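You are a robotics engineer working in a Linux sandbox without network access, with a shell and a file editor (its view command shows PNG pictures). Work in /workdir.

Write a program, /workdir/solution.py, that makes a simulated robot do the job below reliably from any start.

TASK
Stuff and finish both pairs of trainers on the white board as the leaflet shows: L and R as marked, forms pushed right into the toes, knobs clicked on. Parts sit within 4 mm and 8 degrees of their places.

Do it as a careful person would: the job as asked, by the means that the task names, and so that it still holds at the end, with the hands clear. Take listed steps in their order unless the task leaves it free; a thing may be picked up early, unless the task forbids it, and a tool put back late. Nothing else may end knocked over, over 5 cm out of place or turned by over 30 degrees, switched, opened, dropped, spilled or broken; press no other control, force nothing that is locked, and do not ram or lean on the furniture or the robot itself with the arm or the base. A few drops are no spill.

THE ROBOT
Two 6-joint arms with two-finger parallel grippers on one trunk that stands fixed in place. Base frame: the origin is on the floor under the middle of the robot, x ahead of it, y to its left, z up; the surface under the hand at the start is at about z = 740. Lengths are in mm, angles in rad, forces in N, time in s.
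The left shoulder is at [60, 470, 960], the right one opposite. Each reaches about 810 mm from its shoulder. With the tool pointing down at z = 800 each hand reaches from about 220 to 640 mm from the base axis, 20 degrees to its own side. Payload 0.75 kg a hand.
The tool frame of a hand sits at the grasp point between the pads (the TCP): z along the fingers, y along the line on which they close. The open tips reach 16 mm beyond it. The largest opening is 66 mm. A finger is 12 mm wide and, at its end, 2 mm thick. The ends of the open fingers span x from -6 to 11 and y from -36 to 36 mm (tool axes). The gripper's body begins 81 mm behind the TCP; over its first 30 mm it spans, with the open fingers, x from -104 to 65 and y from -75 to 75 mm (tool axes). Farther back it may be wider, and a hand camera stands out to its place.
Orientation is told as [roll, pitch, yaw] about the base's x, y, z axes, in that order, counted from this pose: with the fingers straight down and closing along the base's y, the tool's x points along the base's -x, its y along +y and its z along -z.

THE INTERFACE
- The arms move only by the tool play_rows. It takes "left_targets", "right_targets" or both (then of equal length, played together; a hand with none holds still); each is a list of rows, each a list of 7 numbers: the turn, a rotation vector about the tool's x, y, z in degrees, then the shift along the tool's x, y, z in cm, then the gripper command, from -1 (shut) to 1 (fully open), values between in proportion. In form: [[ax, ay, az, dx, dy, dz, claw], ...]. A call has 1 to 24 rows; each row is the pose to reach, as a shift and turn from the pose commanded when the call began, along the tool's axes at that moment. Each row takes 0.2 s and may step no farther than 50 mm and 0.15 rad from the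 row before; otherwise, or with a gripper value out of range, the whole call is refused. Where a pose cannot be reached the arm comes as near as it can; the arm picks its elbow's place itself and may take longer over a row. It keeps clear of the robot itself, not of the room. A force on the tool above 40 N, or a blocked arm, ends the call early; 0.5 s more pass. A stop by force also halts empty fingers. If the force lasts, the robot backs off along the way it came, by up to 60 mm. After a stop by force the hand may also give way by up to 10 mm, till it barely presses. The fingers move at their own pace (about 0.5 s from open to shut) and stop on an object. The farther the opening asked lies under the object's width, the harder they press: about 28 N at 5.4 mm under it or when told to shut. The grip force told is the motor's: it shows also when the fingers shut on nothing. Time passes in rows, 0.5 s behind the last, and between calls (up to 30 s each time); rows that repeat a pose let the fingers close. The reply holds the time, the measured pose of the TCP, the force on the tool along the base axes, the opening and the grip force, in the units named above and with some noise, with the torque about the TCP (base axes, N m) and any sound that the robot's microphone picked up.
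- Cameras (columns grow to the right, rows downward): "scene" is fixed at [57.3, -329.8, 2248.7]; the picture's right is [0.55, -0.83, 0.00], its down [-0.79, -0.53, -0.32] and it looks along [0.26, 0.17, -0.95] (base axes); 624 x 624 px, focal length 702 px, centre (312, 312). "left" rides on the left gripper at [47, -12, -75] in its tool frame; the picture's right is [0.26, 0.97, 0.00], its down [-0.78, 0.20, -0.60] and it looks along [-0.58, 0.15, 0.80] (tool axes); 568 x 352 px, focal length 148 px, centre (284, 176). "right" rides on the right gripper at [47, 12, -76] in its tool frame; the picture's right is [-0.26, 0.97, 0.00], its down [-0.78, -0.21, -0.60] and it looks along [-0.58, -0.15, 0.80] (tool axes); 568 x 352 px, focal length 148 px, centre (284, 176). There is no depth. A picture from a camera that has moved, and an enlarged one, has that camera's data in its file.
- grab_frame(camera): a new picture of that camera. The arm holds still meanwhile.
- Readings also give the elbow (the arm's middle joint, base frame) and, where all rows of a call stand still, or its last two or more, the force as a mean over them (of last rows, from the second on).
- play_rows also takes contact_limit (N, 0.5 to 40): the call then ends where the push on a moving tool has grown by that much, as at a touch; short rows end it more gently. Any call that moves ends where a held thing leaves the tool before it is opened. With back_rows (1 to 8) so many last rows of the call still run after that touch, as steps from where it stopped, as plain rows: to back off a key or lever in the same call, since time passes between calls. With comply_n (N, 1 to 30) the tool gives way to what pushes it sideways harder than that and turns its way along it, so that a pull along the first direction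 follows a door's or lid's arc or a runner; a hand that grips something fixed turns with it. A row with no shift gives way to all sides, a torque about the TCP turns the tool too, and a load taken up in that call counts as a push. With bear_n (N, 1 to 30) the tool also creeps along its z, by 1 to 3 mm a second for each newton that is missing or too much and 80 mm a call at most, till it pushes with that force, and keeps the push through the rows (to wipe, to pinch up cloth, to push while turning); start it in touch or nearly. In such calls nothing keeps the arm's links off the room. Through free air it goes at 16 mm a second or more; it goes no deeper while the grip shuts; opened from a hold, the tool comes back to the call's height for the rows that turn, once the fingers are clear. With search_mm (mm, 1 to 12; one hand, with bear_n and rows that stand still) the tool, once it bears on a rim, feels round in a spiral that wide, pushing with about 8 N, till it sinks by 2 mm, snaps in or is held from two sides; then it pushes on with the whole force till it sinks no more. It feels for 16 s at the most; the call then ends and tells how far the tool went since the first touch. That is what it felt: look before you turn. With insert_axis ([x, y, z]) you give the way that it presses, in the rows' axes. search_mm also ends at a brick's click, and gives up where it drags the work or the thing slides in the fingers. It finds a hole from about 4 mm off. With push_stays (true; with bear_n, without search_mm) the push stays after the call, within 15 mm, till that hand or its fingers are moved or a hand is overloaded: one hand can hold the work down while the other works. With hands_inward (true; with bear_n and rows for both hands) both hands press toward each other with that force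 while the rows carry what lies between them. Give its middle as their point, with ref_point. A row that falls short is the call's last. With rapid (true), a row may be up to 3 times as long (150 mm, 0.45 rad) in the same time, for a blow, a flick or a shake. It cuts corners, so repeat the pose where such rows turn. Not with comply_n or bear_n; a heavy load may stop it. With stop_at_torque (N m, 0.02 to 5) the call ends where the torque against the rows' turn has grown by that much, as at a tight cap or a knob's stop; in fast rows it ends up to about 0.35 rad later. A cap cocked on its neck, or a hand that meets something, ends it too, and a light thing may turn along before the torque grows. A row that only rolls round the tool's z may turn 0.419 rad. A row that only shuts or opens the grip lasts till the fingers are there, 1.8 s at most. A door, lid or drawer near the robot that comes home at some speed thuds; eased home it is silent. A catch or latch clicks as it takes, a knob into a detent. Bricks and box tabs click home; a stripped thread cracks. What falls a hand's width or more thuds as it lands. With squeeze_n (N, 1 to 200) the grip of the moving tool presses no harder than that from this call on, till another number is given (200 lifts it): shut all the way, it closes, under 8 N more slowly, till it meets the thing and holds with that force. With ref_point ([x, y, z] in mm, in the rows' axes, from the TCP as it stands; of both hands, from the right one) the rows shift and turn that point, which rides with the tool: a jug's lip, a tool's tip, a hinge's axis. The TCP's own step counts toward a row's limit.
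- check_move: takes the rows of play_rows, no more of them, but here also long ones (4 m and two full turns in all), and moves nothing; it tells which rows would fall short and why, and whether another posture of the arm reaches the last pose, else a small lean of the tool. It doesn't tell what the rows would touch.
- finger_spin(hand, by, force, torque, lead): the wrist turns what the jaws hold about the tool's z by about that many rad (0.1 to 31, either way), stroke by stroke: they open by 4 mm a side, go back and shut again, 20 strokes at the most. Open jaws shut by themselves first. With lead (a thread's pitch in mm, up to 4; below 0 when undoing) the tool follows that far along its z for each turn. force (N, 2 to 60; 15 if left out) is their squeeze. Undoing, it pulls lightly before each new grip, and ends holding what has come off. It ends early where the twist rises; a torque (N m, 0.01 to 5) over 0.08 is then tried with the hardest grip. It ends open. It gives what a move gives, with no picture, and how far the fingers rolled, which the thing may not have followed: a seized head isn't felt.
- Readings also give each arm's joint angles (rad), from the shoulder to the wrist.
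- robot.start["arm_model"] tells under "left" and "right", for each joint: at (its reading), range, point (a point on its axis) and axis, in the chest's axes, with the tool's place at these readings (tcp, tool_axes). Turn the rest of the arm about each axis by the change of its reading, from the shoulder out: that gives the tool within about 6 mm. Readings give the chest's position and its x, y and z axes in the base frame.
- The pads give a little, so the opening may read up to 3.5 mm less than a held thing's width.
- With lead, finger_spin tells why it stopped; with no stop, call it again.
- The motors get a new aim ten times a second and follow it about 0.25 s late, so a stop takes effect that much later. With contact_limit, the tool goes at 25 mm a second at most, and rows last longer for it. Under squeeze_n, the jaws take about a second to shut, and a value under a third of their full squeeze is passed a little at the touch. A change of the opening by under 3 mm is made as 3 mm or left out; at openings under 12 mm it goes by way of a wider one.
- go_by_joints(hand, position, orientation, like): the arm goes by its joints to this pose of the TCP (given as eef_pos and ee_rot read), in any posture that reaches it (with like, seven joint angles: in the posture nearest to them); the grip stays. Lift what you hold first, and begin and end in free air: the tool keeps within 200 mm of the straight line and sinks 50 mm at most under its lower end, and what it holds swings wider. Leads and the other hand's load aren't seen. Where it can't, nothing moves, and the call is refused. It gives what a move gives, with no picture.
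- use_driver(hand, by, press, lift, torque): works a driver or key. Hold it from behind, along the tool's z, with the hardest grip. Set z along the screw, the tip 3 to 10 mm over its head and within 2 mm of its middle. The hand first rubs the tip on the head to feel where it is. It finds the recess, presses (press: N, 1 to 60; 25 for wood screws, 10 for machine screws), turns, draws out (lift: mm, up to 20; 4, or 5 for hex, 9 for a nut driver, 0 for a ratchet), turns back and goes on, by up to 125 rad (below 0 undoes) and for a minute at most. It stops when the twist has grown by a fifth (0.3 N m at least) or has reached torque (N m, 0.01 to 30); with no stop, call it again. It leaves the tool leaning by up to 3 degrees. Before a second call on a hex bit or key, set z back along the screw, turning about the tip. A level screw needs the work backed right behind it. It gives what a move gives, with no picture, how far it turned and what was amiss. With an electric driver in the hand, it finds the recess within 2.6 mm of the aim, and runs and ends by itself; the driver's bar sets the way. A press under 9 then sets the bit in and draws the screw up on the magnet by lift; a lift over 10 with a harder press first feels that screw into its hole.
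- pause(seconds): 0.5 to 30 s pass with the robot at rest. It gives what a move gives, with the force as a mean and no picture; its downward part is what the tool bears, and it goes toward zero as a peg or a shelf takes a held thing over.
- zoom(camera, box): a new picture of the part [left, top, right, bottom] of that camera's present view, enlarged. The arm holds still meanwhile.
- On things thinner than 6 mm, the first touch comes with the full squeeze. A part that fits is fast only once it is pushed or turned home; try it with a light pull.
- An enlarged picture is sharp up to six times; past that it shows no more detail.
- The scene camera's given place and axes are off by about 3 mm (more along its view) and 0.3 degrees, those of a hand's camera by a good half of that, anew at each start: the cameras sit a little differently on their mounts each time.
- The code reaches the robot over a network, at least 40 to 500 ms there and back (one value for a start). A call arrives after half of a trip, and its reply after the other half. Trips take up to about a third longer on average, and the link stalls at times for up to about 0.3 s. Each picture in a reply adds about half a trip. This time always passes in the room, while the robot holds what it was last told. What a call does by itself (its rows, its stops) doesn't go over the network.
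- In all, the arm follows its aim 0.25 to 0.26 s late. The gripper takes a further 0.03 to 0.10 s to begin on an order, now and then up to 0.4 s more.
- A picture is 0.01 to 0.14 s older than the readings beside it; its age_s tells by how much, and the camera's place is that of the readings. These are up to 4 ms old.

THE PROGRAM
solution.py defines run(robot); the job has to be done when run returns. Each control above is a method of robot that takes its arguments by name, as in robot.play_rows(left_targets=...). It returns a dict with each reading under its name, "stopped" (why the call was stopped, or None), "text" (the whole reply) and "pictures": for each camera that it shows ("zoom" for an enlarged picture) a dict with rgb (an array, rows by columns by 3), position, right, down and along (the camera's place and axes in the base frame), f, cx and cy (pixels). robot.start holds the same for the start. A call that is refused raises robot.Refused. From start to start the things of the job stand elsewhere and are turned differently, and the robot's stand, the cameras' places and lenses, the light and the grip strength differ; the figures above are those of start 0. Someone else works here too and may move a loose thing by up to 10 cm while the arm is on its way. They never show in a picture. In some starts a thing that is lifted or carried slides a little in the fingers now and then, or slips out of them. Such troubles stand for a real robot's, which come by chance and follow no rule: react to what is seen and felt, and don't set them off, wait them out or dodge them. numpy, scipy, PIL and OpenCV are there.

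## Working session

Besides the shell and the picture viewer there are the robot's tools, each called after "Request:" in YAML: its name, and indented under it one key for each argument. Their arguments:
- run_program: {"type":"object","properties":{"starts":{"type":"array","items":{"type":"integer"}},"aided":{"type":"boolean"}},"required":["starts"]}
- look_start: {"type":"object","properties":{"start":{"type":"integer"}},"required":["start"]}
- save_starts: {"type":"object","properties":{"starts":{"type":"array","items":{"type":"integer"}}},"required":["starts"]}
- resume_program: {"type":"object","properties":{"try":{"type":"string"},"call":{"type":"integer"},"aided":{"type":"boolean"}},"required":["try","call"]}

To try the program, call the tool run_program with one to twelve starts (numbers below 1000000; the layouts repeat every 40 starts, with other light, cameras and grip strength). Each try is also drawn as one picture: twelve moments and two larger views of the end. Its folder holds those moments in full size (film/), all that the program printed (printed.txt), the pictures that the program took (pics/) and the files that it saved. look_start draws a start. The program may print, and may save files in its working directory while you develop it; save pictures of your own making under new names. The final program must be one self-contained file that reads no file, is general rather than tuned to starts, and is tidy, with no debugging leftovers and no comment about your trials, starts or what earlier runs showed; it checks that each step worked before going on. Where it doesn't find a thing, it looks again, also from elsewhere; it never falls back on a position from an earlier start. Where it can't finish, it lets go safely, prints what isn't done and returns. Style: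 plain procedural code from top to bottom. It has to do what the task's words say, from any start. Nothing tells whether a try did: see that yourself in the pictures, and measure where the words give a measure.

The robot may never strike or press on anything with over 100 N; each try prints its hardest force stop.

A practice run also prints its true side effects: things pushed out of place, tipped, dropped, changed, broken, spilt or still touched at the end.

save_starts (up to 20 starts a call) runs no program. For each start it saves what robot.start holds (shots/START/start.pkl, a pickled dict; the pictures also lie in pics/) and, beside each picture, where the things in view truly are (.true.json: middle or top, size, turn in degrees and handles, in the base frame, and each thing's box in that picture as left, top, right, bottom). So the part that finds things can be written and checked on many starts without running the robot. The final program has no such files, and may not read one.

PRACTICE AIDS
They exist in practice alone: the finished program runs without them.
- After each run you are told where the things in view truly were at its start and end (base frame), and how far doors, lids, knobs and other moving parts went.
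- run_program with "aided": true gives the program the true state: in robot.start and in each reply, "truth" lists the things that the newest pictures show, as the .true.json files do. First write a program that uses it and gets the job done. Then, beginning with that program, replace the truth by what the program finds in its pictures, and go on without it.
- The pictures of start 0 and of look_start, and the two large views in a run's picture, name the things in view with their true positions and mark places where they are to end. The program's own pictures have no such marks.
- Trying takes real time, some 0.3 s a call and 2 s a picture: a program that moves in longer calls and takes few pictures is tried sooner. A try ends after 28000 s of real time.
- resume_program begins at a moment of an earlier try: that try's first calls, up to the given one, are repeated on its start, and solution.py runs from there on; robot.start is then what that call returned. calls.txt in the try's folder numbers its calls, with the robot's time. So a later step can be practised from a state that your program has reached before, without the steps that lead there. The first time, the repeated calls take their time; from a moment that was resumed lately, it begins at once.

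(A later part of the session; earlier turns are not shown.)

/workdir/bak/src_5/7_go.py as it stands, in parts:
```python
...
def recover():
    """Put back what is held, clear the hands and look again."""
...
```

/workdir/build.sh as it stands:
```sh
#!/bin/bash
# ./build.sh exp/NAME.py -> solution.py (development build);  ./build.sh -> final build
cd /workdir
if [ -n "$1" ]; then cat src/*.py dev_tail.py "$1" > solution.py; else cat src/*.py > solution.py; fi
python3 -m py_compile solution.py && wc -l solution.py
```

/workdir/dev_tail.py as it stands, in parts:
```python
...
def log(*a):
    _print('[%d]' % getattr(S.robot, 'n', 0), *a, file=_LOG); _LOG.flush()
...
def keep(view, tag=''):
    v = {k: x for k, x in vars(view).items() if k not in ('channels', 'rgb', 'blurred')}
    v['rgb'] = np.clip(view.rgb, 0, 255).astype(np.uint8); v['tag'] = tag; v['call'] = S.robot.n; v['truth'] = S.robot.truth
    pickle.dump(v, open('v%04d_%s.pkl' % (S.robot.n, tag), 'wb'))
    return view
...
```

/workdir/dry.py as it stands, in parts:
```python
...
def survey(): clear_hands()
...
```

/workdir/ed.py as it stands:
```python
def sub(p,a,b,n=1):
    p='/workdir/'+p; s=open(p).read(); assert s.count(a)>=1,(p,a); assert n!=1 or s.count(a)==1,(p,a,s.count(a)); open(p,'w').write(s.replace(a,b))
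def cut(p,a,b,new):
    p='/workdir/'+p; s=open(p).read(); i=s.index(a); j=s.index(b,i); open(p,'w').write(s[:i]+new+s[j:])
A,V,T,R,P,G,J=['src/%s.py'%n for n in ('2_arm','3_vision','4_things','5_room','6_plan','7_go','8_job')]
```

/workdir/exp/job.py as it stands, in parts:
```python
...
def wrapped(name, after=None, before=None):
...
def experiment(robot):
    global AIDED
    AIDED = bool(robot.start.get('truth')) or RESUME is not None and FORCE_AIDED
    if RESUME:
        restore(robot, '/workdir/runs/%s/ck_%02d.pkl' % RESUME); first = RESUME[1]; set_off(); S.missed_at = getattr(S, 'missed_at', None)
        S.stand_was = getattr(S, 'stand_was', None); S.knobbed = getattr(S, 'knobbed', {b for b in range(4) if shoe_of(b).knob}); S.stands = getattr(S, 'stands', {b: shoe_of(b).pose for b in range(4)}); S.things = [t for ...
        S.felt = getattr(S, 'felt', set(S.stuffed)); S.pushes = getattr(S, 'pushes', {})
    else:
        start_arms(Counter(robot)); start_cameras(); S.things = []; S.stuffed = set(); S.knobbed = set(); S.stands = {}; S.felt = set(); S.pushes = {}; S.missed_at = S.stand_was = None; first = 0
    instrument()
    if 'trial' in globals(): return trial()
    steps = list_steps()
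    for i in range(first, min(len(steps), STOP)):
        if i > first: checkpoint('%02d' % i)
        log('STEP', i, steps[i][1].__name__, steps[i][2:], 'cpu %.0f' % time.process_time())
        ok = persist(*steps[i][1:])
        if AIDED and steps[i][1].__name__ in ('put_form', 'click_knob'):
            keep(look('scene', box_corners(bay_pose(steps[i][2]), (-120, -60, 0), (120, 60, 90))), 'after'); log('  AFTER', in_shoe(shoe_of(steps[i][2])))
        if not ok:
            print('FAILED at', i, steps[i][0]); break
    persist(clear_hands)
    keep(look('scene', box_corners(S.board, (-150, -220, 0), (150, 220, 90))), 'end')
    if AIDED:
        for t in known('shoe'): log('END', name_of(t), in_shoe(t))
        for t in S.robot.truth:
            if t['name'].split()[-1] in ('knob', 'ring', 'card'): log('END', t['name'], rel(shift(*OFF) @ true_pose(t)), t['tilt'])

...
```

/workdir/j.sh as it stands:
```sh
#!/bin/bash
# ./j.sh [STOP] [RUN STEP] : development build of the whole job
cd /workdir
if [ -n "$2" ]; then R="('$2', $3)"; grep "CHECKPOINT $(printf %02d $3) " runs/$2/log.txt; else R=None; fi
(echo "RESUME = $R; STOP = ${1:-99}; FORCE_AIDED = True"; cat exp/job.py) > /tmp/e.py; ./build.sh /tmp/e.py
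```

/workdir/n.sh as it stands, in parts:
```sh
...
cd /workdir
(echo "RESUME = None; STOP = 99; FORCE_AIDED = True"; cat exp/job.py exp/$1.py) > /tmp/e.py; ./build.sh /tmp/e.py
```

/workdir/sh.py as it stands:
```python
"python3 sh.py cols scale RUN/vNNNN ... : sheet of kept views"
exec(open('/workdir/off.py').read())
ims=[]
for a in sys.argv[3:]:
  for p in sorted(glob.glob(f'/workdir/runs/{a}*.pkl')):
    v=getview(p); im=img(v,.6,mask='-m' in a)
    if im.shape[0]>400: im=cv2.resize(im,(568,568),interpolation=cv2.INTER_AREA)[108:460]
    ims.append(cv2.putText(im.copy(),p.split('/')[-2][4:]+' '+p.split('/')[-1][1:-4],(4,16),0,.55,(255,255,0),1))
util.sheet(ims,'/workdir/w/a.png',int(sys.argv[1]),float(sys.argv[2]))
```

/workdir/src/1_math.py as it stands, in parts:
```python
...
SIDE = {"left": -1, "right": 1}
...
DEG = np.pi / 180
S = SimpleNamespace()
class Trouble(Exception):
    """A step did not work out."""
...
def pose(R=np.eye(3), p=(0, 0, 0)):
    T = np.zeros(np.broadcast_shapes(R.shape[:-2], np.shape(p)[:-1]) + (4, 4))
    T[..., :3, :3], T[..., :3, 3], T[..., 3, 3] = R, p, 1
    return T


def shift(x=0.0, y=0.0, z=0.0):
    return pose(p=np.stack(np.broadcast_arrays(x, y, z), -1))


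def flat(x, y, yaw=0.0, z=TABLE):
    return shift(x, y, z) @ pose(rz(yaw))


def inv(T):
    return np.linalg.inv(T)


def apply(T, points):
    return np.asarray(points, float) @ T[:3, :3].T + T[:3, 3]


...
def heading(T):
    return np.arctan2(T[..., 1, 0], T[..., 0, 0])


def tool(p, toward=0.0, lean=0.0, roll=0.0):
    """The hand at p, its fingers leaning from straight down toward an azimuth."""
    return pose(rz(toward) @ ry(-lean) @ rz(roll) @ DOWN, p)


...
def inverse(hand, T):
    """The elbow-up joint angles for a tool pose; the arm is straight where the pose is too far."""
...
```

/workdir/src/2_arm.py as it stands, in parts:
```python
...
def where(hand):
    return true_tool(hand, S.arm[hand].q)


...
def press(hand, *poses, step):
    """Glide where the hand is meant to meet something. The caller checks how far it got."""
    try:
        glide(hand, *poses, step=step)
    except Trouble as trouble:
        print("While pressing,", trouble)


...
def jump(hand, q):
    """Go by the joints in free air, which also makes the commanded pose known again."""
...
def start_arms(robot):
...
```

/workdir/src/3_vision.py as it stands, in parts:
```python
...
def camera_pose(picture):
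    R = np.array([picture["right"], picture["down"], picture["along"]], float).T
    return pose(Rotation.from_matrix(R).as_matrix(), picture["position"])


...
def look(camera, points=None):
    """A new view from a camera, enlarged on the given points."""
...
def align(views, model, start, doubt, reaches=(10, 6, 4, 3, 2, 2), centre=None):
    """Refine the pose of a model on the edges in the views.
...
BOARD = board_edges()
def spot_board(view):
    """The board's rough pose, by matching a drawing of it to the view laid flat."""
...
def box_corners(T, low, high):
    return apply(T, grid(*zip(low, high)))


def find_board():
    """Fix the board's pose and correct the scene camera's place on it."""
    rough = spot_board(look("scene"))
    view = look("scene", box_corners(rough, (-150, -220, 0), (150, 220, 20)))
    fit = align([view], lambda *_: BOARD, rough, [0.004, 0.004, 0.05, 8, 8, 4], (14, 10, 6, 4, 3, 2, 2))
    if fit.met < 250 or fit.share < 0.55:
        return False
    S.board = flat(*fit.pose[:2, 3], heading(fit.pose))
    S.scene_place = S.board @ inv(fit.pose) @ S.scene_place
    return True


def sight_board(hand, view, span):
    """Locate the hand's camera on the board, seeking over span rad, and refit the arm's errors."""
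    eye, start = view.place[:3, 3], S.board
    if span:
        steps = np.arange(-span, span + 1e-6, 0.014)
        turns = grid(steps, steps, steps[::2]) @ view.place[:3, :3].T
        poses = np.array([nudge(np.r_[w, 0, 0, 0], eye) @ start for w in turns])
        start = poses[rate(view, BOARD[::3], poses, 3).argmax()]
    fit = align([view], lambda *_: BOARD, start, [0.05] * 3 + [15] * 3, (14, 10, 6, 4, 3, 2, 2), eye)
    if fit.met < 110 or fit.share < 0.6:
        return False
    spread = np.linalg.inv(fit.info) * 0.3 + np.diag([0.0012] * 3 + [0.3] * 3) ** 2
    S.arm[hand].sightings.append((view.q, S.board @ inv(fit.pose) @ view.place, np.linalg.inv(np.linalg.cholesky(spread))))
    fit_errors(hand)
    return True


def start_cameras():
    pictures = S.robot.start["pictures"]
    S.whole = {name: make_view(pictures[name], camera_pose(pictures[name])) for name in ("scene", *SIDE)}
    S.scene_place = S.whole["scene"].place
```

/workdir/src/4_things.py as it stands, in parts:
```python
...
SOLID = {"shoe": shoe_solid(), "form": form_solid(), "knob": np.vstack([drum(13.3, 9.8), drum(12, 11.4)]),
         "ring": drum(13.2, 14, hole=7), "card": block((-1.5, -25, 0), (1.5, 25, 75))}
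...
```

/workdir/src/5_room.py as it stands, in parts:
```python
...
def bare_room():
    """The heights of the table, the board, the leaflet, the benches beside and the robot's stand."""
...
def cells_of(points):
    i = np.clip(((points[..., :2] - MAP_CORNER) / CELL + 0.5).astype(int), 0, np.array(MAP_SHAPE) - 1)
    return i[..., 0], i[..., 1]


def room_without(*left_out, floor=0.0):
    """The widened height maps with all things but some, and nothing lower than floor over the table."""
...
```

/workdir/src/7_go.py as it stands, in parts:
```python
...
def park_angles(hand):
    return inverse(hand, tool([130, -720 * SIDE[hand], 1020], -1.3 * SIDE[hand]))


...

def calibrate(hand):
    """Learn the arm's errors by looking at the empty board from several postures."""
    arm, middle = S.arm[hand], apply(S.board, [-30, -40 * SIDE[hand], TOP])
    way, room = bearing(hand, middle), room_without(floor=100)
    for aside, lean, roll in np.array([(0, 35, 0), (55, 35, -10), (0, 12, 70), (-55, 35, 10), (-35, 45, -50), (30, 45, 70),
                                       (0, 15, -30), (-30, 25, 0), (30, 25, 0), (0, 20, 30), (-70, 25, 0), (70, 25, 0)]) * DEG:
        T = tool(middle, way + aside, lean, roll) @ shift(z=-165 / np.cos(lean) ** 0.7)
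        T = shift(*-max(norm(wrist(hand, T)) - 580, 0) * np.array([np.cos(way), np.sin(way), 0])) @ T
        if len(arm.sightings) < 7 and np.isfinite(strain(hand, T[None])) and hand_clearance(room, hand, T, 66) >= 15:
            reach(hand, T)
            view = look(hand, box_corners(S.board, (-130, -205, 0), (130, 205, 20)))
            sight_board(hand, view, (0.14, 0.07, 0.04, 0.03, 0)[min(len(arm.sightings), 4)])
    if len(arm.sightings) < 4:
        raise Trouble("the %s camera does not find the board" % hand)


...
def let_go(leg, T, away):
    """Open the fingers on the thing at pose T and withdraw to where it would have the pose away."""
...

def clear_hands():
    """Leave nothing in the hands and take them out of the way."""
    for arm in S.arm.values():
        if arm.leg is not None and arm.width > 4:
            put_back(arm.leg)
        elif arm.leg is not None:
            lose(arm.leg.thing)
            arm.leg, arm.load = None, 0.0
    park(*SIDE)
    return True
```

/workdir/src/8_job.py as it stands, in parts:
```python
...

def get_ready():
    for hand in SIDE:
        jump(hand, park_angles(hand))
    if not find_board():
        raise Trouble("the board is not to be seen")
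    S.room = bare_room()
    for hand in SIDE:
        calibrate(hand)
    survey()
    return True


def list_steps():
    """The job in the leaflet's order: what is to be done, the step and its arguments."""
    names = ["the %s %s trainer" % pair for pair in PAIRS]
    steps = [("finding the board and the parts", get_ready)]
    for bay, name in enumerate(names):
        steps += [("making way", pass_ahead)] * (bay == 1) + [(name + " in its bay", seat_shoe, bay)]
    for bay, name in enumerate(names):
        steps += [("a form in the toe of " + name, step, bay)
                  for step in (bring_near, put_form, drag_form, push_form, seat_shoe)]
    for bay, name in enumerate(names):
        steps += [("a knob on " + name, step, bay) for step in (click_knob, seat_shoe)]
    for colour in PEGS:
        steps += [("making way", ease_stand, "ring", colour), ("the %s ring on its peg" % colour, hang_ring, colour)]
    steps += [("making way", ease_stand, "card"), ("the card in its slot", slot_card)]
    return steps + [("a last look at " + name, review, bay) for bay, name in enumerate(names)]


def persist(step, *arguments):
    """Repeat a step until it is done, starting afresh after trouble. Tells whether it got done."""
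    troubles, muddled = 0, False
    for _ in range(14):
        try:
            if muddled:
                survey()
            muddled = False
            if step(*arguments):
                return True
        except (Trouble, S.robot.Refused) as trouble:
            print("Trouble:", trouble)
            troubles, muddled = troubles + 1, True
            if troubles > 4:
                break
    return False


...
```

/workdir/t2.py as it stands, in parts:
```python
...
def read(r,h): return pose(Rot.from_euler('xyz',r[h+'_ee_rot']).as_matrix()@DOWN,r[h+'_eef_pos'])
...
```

```bash
cd /workdir; python3 - <<'E'
exec(open('/workdir/ed.py').read())
cut(V,"def find_board():","def sight_board(",'''def fix_board(rough):
    """Fix the board's pose near a rough one and correct the scene camera's place on it."""
    view = look("scene", box_corners(rough, (-150, -220, 0), (150, 220, 20)))
    fit = align([view], lambda *_: BOARD, rough, [0.004, 0.004, 0.05, 8, 8, 4], (14, 10, 6, 4, 3, 2, 2))
    if fit.met < 250 or fit.share < 0.55:
        return False
    S.board = flat(*fit.pose[:2, 3], heading(fit.pose))
    S.scene_place = S.board @ inv(fit.pose) @ S.scene_place
    return True


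''')
sub(G,'''def calibrate(hand):''','''def find_board():
    """Find the board with the scene camera, if need be near where a hand's camera sees it."""
    for hand in SIDE:
        jump(hand, park_angles(hand))
    if fix_board(spot_board(look("scene"))):
        return True
    for hand in SIDE:
        jump(hand, inverse(hand, tool([340, -100 * SIDE[hand], 1060], 0.0, -10 * DEG)))
        rough = spot_board(look(hand))
        jump(hand, park_angles(hand))
        if fix_board(spot_board(look("scene", box_corners(rough, (-190, -260, 0), (190, 260, 20))))):
            return True
    raise Trouble("the board is not to be seen")


def calibrate(hand):''')
sub(G,'''def clear_hands():''','''def unload():
    """Set down what a hand still holds, right below it."""
    for hand, arm in S.arm.items():
        if arm.leg is not None:
            T = where(hand) @ inv(arm.leg.grip)
            points = apply(T, SOLID[arm.leg.thing.kind])
            drop = shift(z=np.max(room_without(arm.leg.thing)[cells_of(points)][:, 0] - points[:, 2]))
            press(hand, drop @ where(hand), step=5)
            let_go(arm.leg, drop @ T, T)
    return True


def clear_hands():''')
cut(J,"def get_ready():","def list_steps():",'''def get_ready():
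    S.room = bare_room()
    for hand in SIDE:
        calibrate(hand)
    survey()
    return True


''')
sub(J,'''    steps = [("finding the board and the parts", get_ready)]''','''    steps = [("finding the parts", get_ready)]''')
cut(J,"def persist(step",None,'''def persist(step, *arguments, recover=None):
    """Repeat a step until it is done, recovering after trouble. Tells whether it got done."""
    troubles, muddled = 0, False
    for _ in range(14):
        try:
            if muddled and recover:
                recover()
            muddled = False
            if step(*arguments):
                return True
        except (Trouble, S.robot.Refused, np.linalg.LinAlgError, cv2.error) as trouble:
            print("Trouble:", trouble)
            troubles, muddled = troubles + 1, True
            if troubles > 4:
                break
    return False


def run(robot):
    start_arms(robot)
    start_cameras()
    S.things, S.missed_at, S.stand_was = [], None, None
    S.stuffed, S.felt, S.knobbed, S.stands, S.pushes = set(), set(), set(), {}, {}
    steps = list_steps()
    if persist(find_board):
        while steps and persist(*steps[0][1:], recover=survey):
            steps.pop(0)
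        if not persist(clear_hands) and persist(unload):
            persist(clear_hands)
    print("Not done: " + "; ".join(dict.fromkeys(step[0] for step in steps)) if steps else "All done.")
''') if False else None
s=open('/workdir/'+J).read()
i=s.index("def persist(step")
s=s[:i]+'''def persist(step, *arguments, recover=None):
    """Repeat a step until it is done, recovering after trouble. Tells whether it got done."""
    troubles, muddled = 0, False
    for _ in range(14):
        try:
            if muddled and recover:
                recover()
            muddled = False
            if step(*arguments):
                return True
        except (Trouble, S.robot.Refused, np.linalg.LinAlgError, cv2.error) as trouble:
            print("Trouble:", trouble)
            troubles, muddled = troubles + 1, True
            if troubles > 4:
                break
    return False


def run(robot):
    start_arms(robot)
    start_cameras()
    S.things, S.missed_at, S.stand_was = [], None, None
    S.stuffed, S.felt, S.knobbed, S.stands, S.pushes = set(), set(), set(), {}, {}
    steps = list_steps()
    if persist(find_board):
        while steps and persist(*steps[0][1:], recover=survey):
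            steps.pop(0)
        if not persist(clear_hands) and persist(unload):
            persist(clear_hands)
    print("Not done: " + "; ".join(dict.fromkeys(step[0] for step in steps)) if steps else "All done.")
'''
open('/workdir/'+J,'w').write(s)
sub('exp/job.py',"        ok = persist(*steps[i][1:])","        if i == 0: persist(find_board)\n        ok = persist(*steps[i][1:], recover=survey)")
E
cat > exp/f40.py <<'E'
def trial():
    global fix_board
    real, n = fix_board, [0]
    def fb(rough):
        n[0] += 1
        ok = real(rough) if n[0] > FAIL else False
        log('fix', n[0], rough[:2, 3], heading(rough) / DEG, ok)
        return ok
    fix_board = fb
    wrapped('spot_board', lambda T, v: (log('spot', T[:2, 3], heading(T) / DEG), keep(v, 'spot')))
    for FAIL in (1, 2):
        n[0] = 0; S.scene_place = camera_pose(S.robot.start['pictures']['scene'])
        log(persist(find_board), S.board[:2, 3])
E
cat k.sh n.sh; cat dev_tail.py | head -60; grep -n "find_board" dry.py t23.py
```

```text
#!/bin/bash
# ./k.sh NAME RUN STEP : job harness + exp/NAME.py (defines trial()) from a checkpoint
cd /workdir
grep "CHECKPOINT $(printf %02d $3) " runs/$2/log.txt
(echo "RESUME = ('$2', $3); STOP = 99; FORCE_AIDED = True"; cat exp/job.py exp/$1.py) > /tmp/e.py; ./build.sh /tmp/e.py
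#!/bin/bash
# ./n.sh NAME : job harness + exp/NAME.py (defines trial()) from the start
cd /workdir
(echo "RESUME = None; STOP = 99; FORCE_AIDED = True"; cat exp/job.py exp/$1.py) > /tmp/e.py; ./build.sh /tmp/e.py


# ================================================================ DEV ONLY
import pickle, time, traceback, os, glob
np.set_printoptions(precision=2, suppress=True, linewidth=180)
_LOG = open('log.txt', 'w'); _print = print
def log(*a):
    _print('[%d]' % getattr(S.robot, 'n', 0), *a, file=_LOG); _LOG.flush()
def show(T):
    return '(%.1f %.1f %.1f | %s)' % (*T[:3, 3], np.round(Rotation.from_matrix(T[:3, :3]).as_euler('xyz', degrees=True), 1))
def diff(A, B):
    return 'dp %s dr %s' % (np.round(A[:3, 3] - B[:3, 3], 1), np.round(rotvec(A @ inv(B)) / DEG, 1))
class Counter:
    def __init__(self, robot, n=0):
        self.r, self.n, self.start, self.Refused, self.truth, self.clock = robot, n, robot.start, robot.Refused, robot.start.get('truth'), 0
        self.last = robot.start
    def __getattr__(self, name):
        f = getattr(self.r, name)
        def call(**k):
            self.n += 1
            out = f(**k)
            if out.get('truth'): self.truth = out['truth']
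            self.clock = out.get('clock', self.clock); self.last = out if 'left_ft_force' in out else self.last
            return out
        return call
def checkpoint(name):
    d = {k: v for k, v in vars(S).items() if k not in ('robot', 'whole')}; d['whole'] = {n: SimpleNamespace(**{**vars(v), 'rgb': None, 'channels': None, 'free': None}) for n, v in S.whole.items()}
    pickle.dump((S.robot.n, d), open('ck_%s.pkl' % name, 'wb'))
    log('CHECKPOINT', name, 'call', S.robot.n, 'clock', S.robot.clock)
def restore(robot, path):
    n, d = pickle.load(open(path, 'rb'))
    vars(S).update(d); S.robot = Counter(robot, n)
    for a in S.arm.values(): a.load = getattr(a, 'load', 0)
KEPT = []
def keep(view, tag=''):
    v = {k: x for k, x in vars(view).items() if k not in ('channels', 'rgb', 'blurred')}
    v['rgb'] = np.clip(view.rgb, 0, 255).astype(np.uint8); v['tag'] = tag; v['call'] = S.robot.n; v['truth'] = S.robot.truth
    pickle.dump(v, open('v%04d_%s.pkl' % (S.robot.n, tag), 'wb'))
    return view
def true_pose(t):
    return flat(*t['centre'][:2], (t['yaw'] + 90) * DEG, t['foot_top_z'][0])
def truths(name):
    return [t for t in S.robot.truth if t['name'].endswith(name)]
def run(robot):
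    try:
        experiment(robot)
    except BaseException:
        _print(traceback.format_exc(), file=_LOG); _LOG.flush()
        _print(traceback.format_exc()[-300:])
```

```bash
cd /workdir; ./n.sh f40
```

```text
2325 solution.py
```

Request:
run_program:
  starts: [3,11,13]
  aided: true

```text
start 3: the program ran to its end; ended at 30 s after 20 calls; force stops 0; side effects: none; picture: runs/074_start3/film.png
truly, at the start (base frame, mm): small black trainer middle [591.0, -303.0, 787.0], turned -63.0 degrees; small shoe form middle [494.0, 424.0, 756.0], turned 129.0 degrees; small black trainer middle [725.0, 436.0, 787.0], turned 48.0 degrees; small shoe form middle [472.0, 287.0, 756.0], turned -153.0 degrees; small orange trainer middle [657.0, 233.0, 787.0], turned 79.0 degrees; small shoe form middle [407.0, -296.0, 756.0], turned 19.0 degrees; small orange trainer middle [675.0, -515.0, 787.0], turned 101.0 degrees; small shoe form middle [410.0, -450.0, 756.0], turned 4.0 degrees; black size ring middle [423.0, -135.0, 747.0], turned -43.0 degrees; orange size ring middle [386.0, -80.0, 747.0], turned -86.0 degrees; yellow lot card middle [413.0, -195.0, 782.0], turned -5.0 degrees; lacing knob middle [422.0, 150.0, 746.0], turned -76.0 degrees; lacing knob middle [440.0, 64.0, 746.0], turned -53.0 degrees; lacing knob middle [379.0, 20.0, 746.0], turned 79.0 degrees; lacing knob middle [431.0, -21.0, 746.0], turned -30.0 degrees; small black left trainer tongue middle [592.0, -302.0, 805.0], turned to 0.0 degrees (shut -40.0, open 75.0)
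truly, at the end (base frame, mm): small black trainer middle [591.0, -303.0, 787.0], turned -63.0 degrees; small shoe form middle [494.0, 424.0, 756.0], turned 129.0 degrees; small black trainer middle [725.0, 436.0, 787.0], turned 48.0 degrees; small shoe form middle [472.0, 287.0, 756.0], turned -153.0 degrees; small orange trainer middle [657.0, 233.0, 787.0], turned 79.0 degrees; small shoe form middle [407.0, -296.0, 756.0], turned 19.0 degrees; small orange trainer middle [675.0, -515.0, 787.0], turned 101.0 degrees; small shoe form middle [410.0, -450.0, 756.0], turned 4.0 degrees; black size ring middle [423.0, -135.0, 747.0], turned -43.0 degrees; orange size ring middle [386.0, -80.0, 747.0], turned -86.0 degrees; yellow lot card middle [413.0, -195.0, 782.0], turned -5.0 degrees; lacing knob middle [422.0, 150.0, 746.0], turned -76.0 degrees; lacing knob middle [440.0, 64.0, 746.0], turned -53.0 degrees; lacing knob middle [379.0, 20.0, 746.0], turned 79.0 degrees; lacing knob middle [431.0, -21.0, 746.0], turned -30.0 degrees
truly, parts that move: small black left trainer tongue turns from -40 (shut) to 75 (open) degrees: 0 at the start, 0 to 0 on the way, 0 at the end; small orange left trainer tongue turns from -40 (shut) to 75 (open) degrees: 0 at the start, 0 to 0 on the way, 0 at the end

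start 11: the program ran to its end; ended at 38 s after 20 calls; force stops 0; side effects: none; picture: runs/074_start11/film.png
truly, at the start (base frame, mm): small black trainer middle [492.0, -325.0, 787.0], turned 89.0 degrees; small shoe form middle [319.0, 404.0, 756.0], turned 15.0 degrees; small black trainer middle [609.0, 369.0, 787.0], turned 76.0 degrees; small shoe form middle [281.0, 261.0, 756.0], turned -167.0 degrees; small orange trainer middle [451.0, 217.0, 787.0], turned 94.0 degrees; small shoe form middle [285.0, -380.0, 756.0], turned 68.0 degrees; small orange trainer middle [477.0, -515.0, 787.0], turned 41.0 degrees; small shoe form middle [291.0, -547.0, 756.0], turned 19.0 degrees; black size ring middle [213.0, 32.0, 747.0], turned 74.0 degrees; orange size ring middle [283.0, -45.0, 747.0], turned -138.0 degrees; yellow lot card middle [261.0, -254.0, 782.0], turned -4.0 degrees; lacing knob middle [281.0, 149.0, 746.0], turned 36.0 degrees; lacing knob middle [264.0, 78.0, 746.0], turned -76.0 degrees; lacing knob middle [291.0, 12.0, 746.0], turned 172.0 degrees; lacing knob middle [237.0, -128.0, 746.0], turned 165.0 degrees; small black left trainer tongue middle [490.0, -326.0, 805.0], turned to 0.0 degrees (shut -40.0, open 75.0)
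truly, at the end (base frame, mm): small black trainer middle [492.0, -325.0, 787.0], turned 89.0 degrees; small shoe form middle [319.0, 404.0, 756.0], turned 15.0 degrees; small black trainer middle [609.0, 369.0, 787.0], turned 76.0 degrees; small shoe form middle [281.0, 261.0, 756.0], turned -167.0 degrees; small orange trainer middle [451.0, 217.0, 787.0], turned 94.0 degrees; small shoe form middle [285.0, -380.0, 756.0], turned 68.0 degrees; small orange trainer middle [477.0, -515.0, 787.0], turned 41.0 degrees; small shoe form middle [291.0, -547.0, 756.0], turned 19.0 degrees; black size ring middle [213.0, 32.0, 747.0], turned 74.0 degrees; orange size ring middle [283.0, -45.0, 747.0], turned -138.0 degrees; yellow lot card middle [261.0, -254.0, 782.0], turned -4.0 degrees; lacing knob middle [281.0, 149.0, 746.0], turned 36.0 degrees; lacing knob middle [264.0, 78.0, 746.0], turned -76.0 degrees; lacing knob middle [291.0, 12.0, 746.0], turned 172.0 degrees; lacing knob middle [237.0, -128.0, 746.0], turned 165.0 degrees; white arch shank middle [313.0, 1010.0, 745.0], turned 0.0 degrees
truly, parts that move: small black left trainer tongue turns from -40 (shut) to 75 (open) degrees: 0 at the start, 0 to 0 on the way, 0 at the end; small orange left trainer tongue turns from -40 (shut) to 75 (open) degrees: 0 at the start, 0 to 0 on the way, 0 at the end

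start 13: the program ran to its end; ended at 33 s after 24 calls; force stops 0; side effects: none; picture: runs/074_start13/film.png
truly, at the start (base frame, mm): small black trainer middle [564.0, -136.0, 787.0], turned -94.0 degrees; small shoe form middle [372.0, 548.0, 756.0], turned -29.0 degrees; small black trainer middle [601.0, 597.0, 787.0], turned -126.0 degrees; small shoe form middle [365.0, 394.0, 756.0], turned -85.0 degrees; small orange trainer middle [577.0, 393.0, 787.0], turned -105.0 degrees; small shoe form middle [386.0, -168.0, 756.0], turned -3.0 degrees; small orange trainer middle [618.0, -348.0, 787.0], turned 162.0 degrees; small shoe form middle [461.0, -306.0, 756.0], turned 52.0 degrees; black size ring middle [327.0, 24.0, 747.0], turned -58.0 degrees; orange size ring middle [344.0, 90.0, 747.0], turned 43.0 degrees; yellow lot card middle [366.0, -57.0, 782.0], turned 1.0 degrees; lacing knob middle [380.0, 315.0, 746.0], turned 23.0 degrees; lacing knob middle [364.0, 234.0, 746.0], turned 50.0 degrees; lacing knob middle [392.0, 150.0, 746.0], turned 110.0 degrees; lacing knob middle [375.0, 36.0, 746.0], turned -179.0 degrees; card stand middle [366.0, -57.0, 749.0], turned 1.0 degrees
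truly, at the end (base frame, mm): small black trainer middle [564.0, -136.0, 787.0], turned -94.0 degrees; small shoe form middle [372.0, 548.0, 756.0], turned -29.0 degrees; small black trainer middle [601.0, 597.0, 787.0], turned -126.0 degrees; small shoe form middle [365.0, 394.0, 756.0], turned -85.0 degrees; small orange trainer middle [577.0, 393.0, 787.0], turned -105.0 degrees; small shoe form middle [386.0, -168.0, 756.0], turned -3.0 degrees; small orange trainer middle [618.0, -348.0, 787.0], turned 162.0 degrees; small shoe form middle [461.0, -306.0, 756.0], turned 52.0 degrees; black size ring middle [327.0, 24.0, 747.0], turned -58.0 degrees; orange size ring middle [344.0, 90.0, 747.0], turned 43.0 degrees; yellow lot card middle [366.0, -57.0, 782.0], turned 1.0 degrees; lacing knob middle [380.0, 315.0, 746.0], turned 23.0 degrees; lacing knob middle [364.0, 234.0, 746.0], turned 50.0 degrees; lacing knob middle [392.0, 150.0, 746.0], turned 110.0 degrees; lacing knob middle [375.0, 36.0, 746.0], turned -179.0 degrees
Trouble: the board is not to be seen
```

```bash
cd /workdir; cat runs/074_start*/log.txt | cut -c1-150; python3 sh.py 2 1 $(ls runs/074_start13/v*spot.pkl | head -4| sed 's#runs/##; s#_spot.pkl##')
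```

```text
[3] spot [437.5 -42.5] 0.0
[3] fix 1 [437.5 -42.5] 0.0 False
[5] spot [442.5 -22.5] 0.0
[7] spot [437.5 -42.5] 0.0
[8] fix 2 [437.5 -42.5] 0.0 True
[8] True [437.78 -40.4 ]
[11] spot [437.5 -42.5] 0.0
[11] fix 1 [437.5 -42.5] 0.0 False
[13] spot [446.15 -23.9 ] 3.0
[15] spot [437.5 -42.5] 0.0
[15] fix 2 [437.5 -42.5] 0.0 False
[17] spot [415.93 -20.47] 3.0
[19] spot [437.5 -42.5] 0.0
[20] fix 3 [437.5 -42.5] 0.0 True
[20] True [437.79 -40.4 ]
[3] spot [537.5 112.5] 0.0
[3] fix 1 [537.5 112.5] 0.0 False
[5] spot [547.5 125. ] 0.0
[7] spot [537.5 112.5] 0.0
[8] fix 2 [537.5 112.5] 0.0 True
[8] True [540.52 115.21]
[11] spot [537.5 112.5] 0.0
[11] fix 1 [537.5 112.5] 0.0 False
[13] spot [547.5 125. ] 0.0
[15] spot [537.5 112.5] 0.0
[15] fix 2 [537.5 112.5] 0.0 False
[17] spot [ 442.28 -223.54] 12.0
[19] spot [ 431.64 -187.76] 6.0
[20] fix 3 [ 431.64 -187.76] 6.0 False
[20] Trouble: the board is not to be seen
[23] spot [537.5 112.5] 0.0
[24] fix 4 [537.5 112.5] 0.0 True
[24] True [540.55 115.23]
[3] spot [582.5 -32.5] 0.0
[3] fix 1 [582.5 -32.5] 0.0 False
[5] spot [598.95  73.47] -3.0
[7] spot [582.5 -32.5] 0.0
[8] fix 2 [582.5 -32.5] 0.0 True
[8] True [583.88 -31.14]
[11] spot [582.5 -32.5] 0.0
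[11] fix 1 [582.5 -32.5] 0.0 False
[13] spot [598.95  73.47] -3.0
[15] spot [582.5 -32.5] 0.0
[15] fix 2 [582.5 -32.5] 0.0 False
[17] spot [548.39  -7.07] 6.0
[19] spot [582.5 -32.5] 0.0
[20] fix 3 [582.5 -32.5] 0.0 True
[20] True [583.88 -31.14]
```

```bash
cd /workdir; ./j.sh; cp -r src bak/src_10
```

```text
2312 solution.py
```

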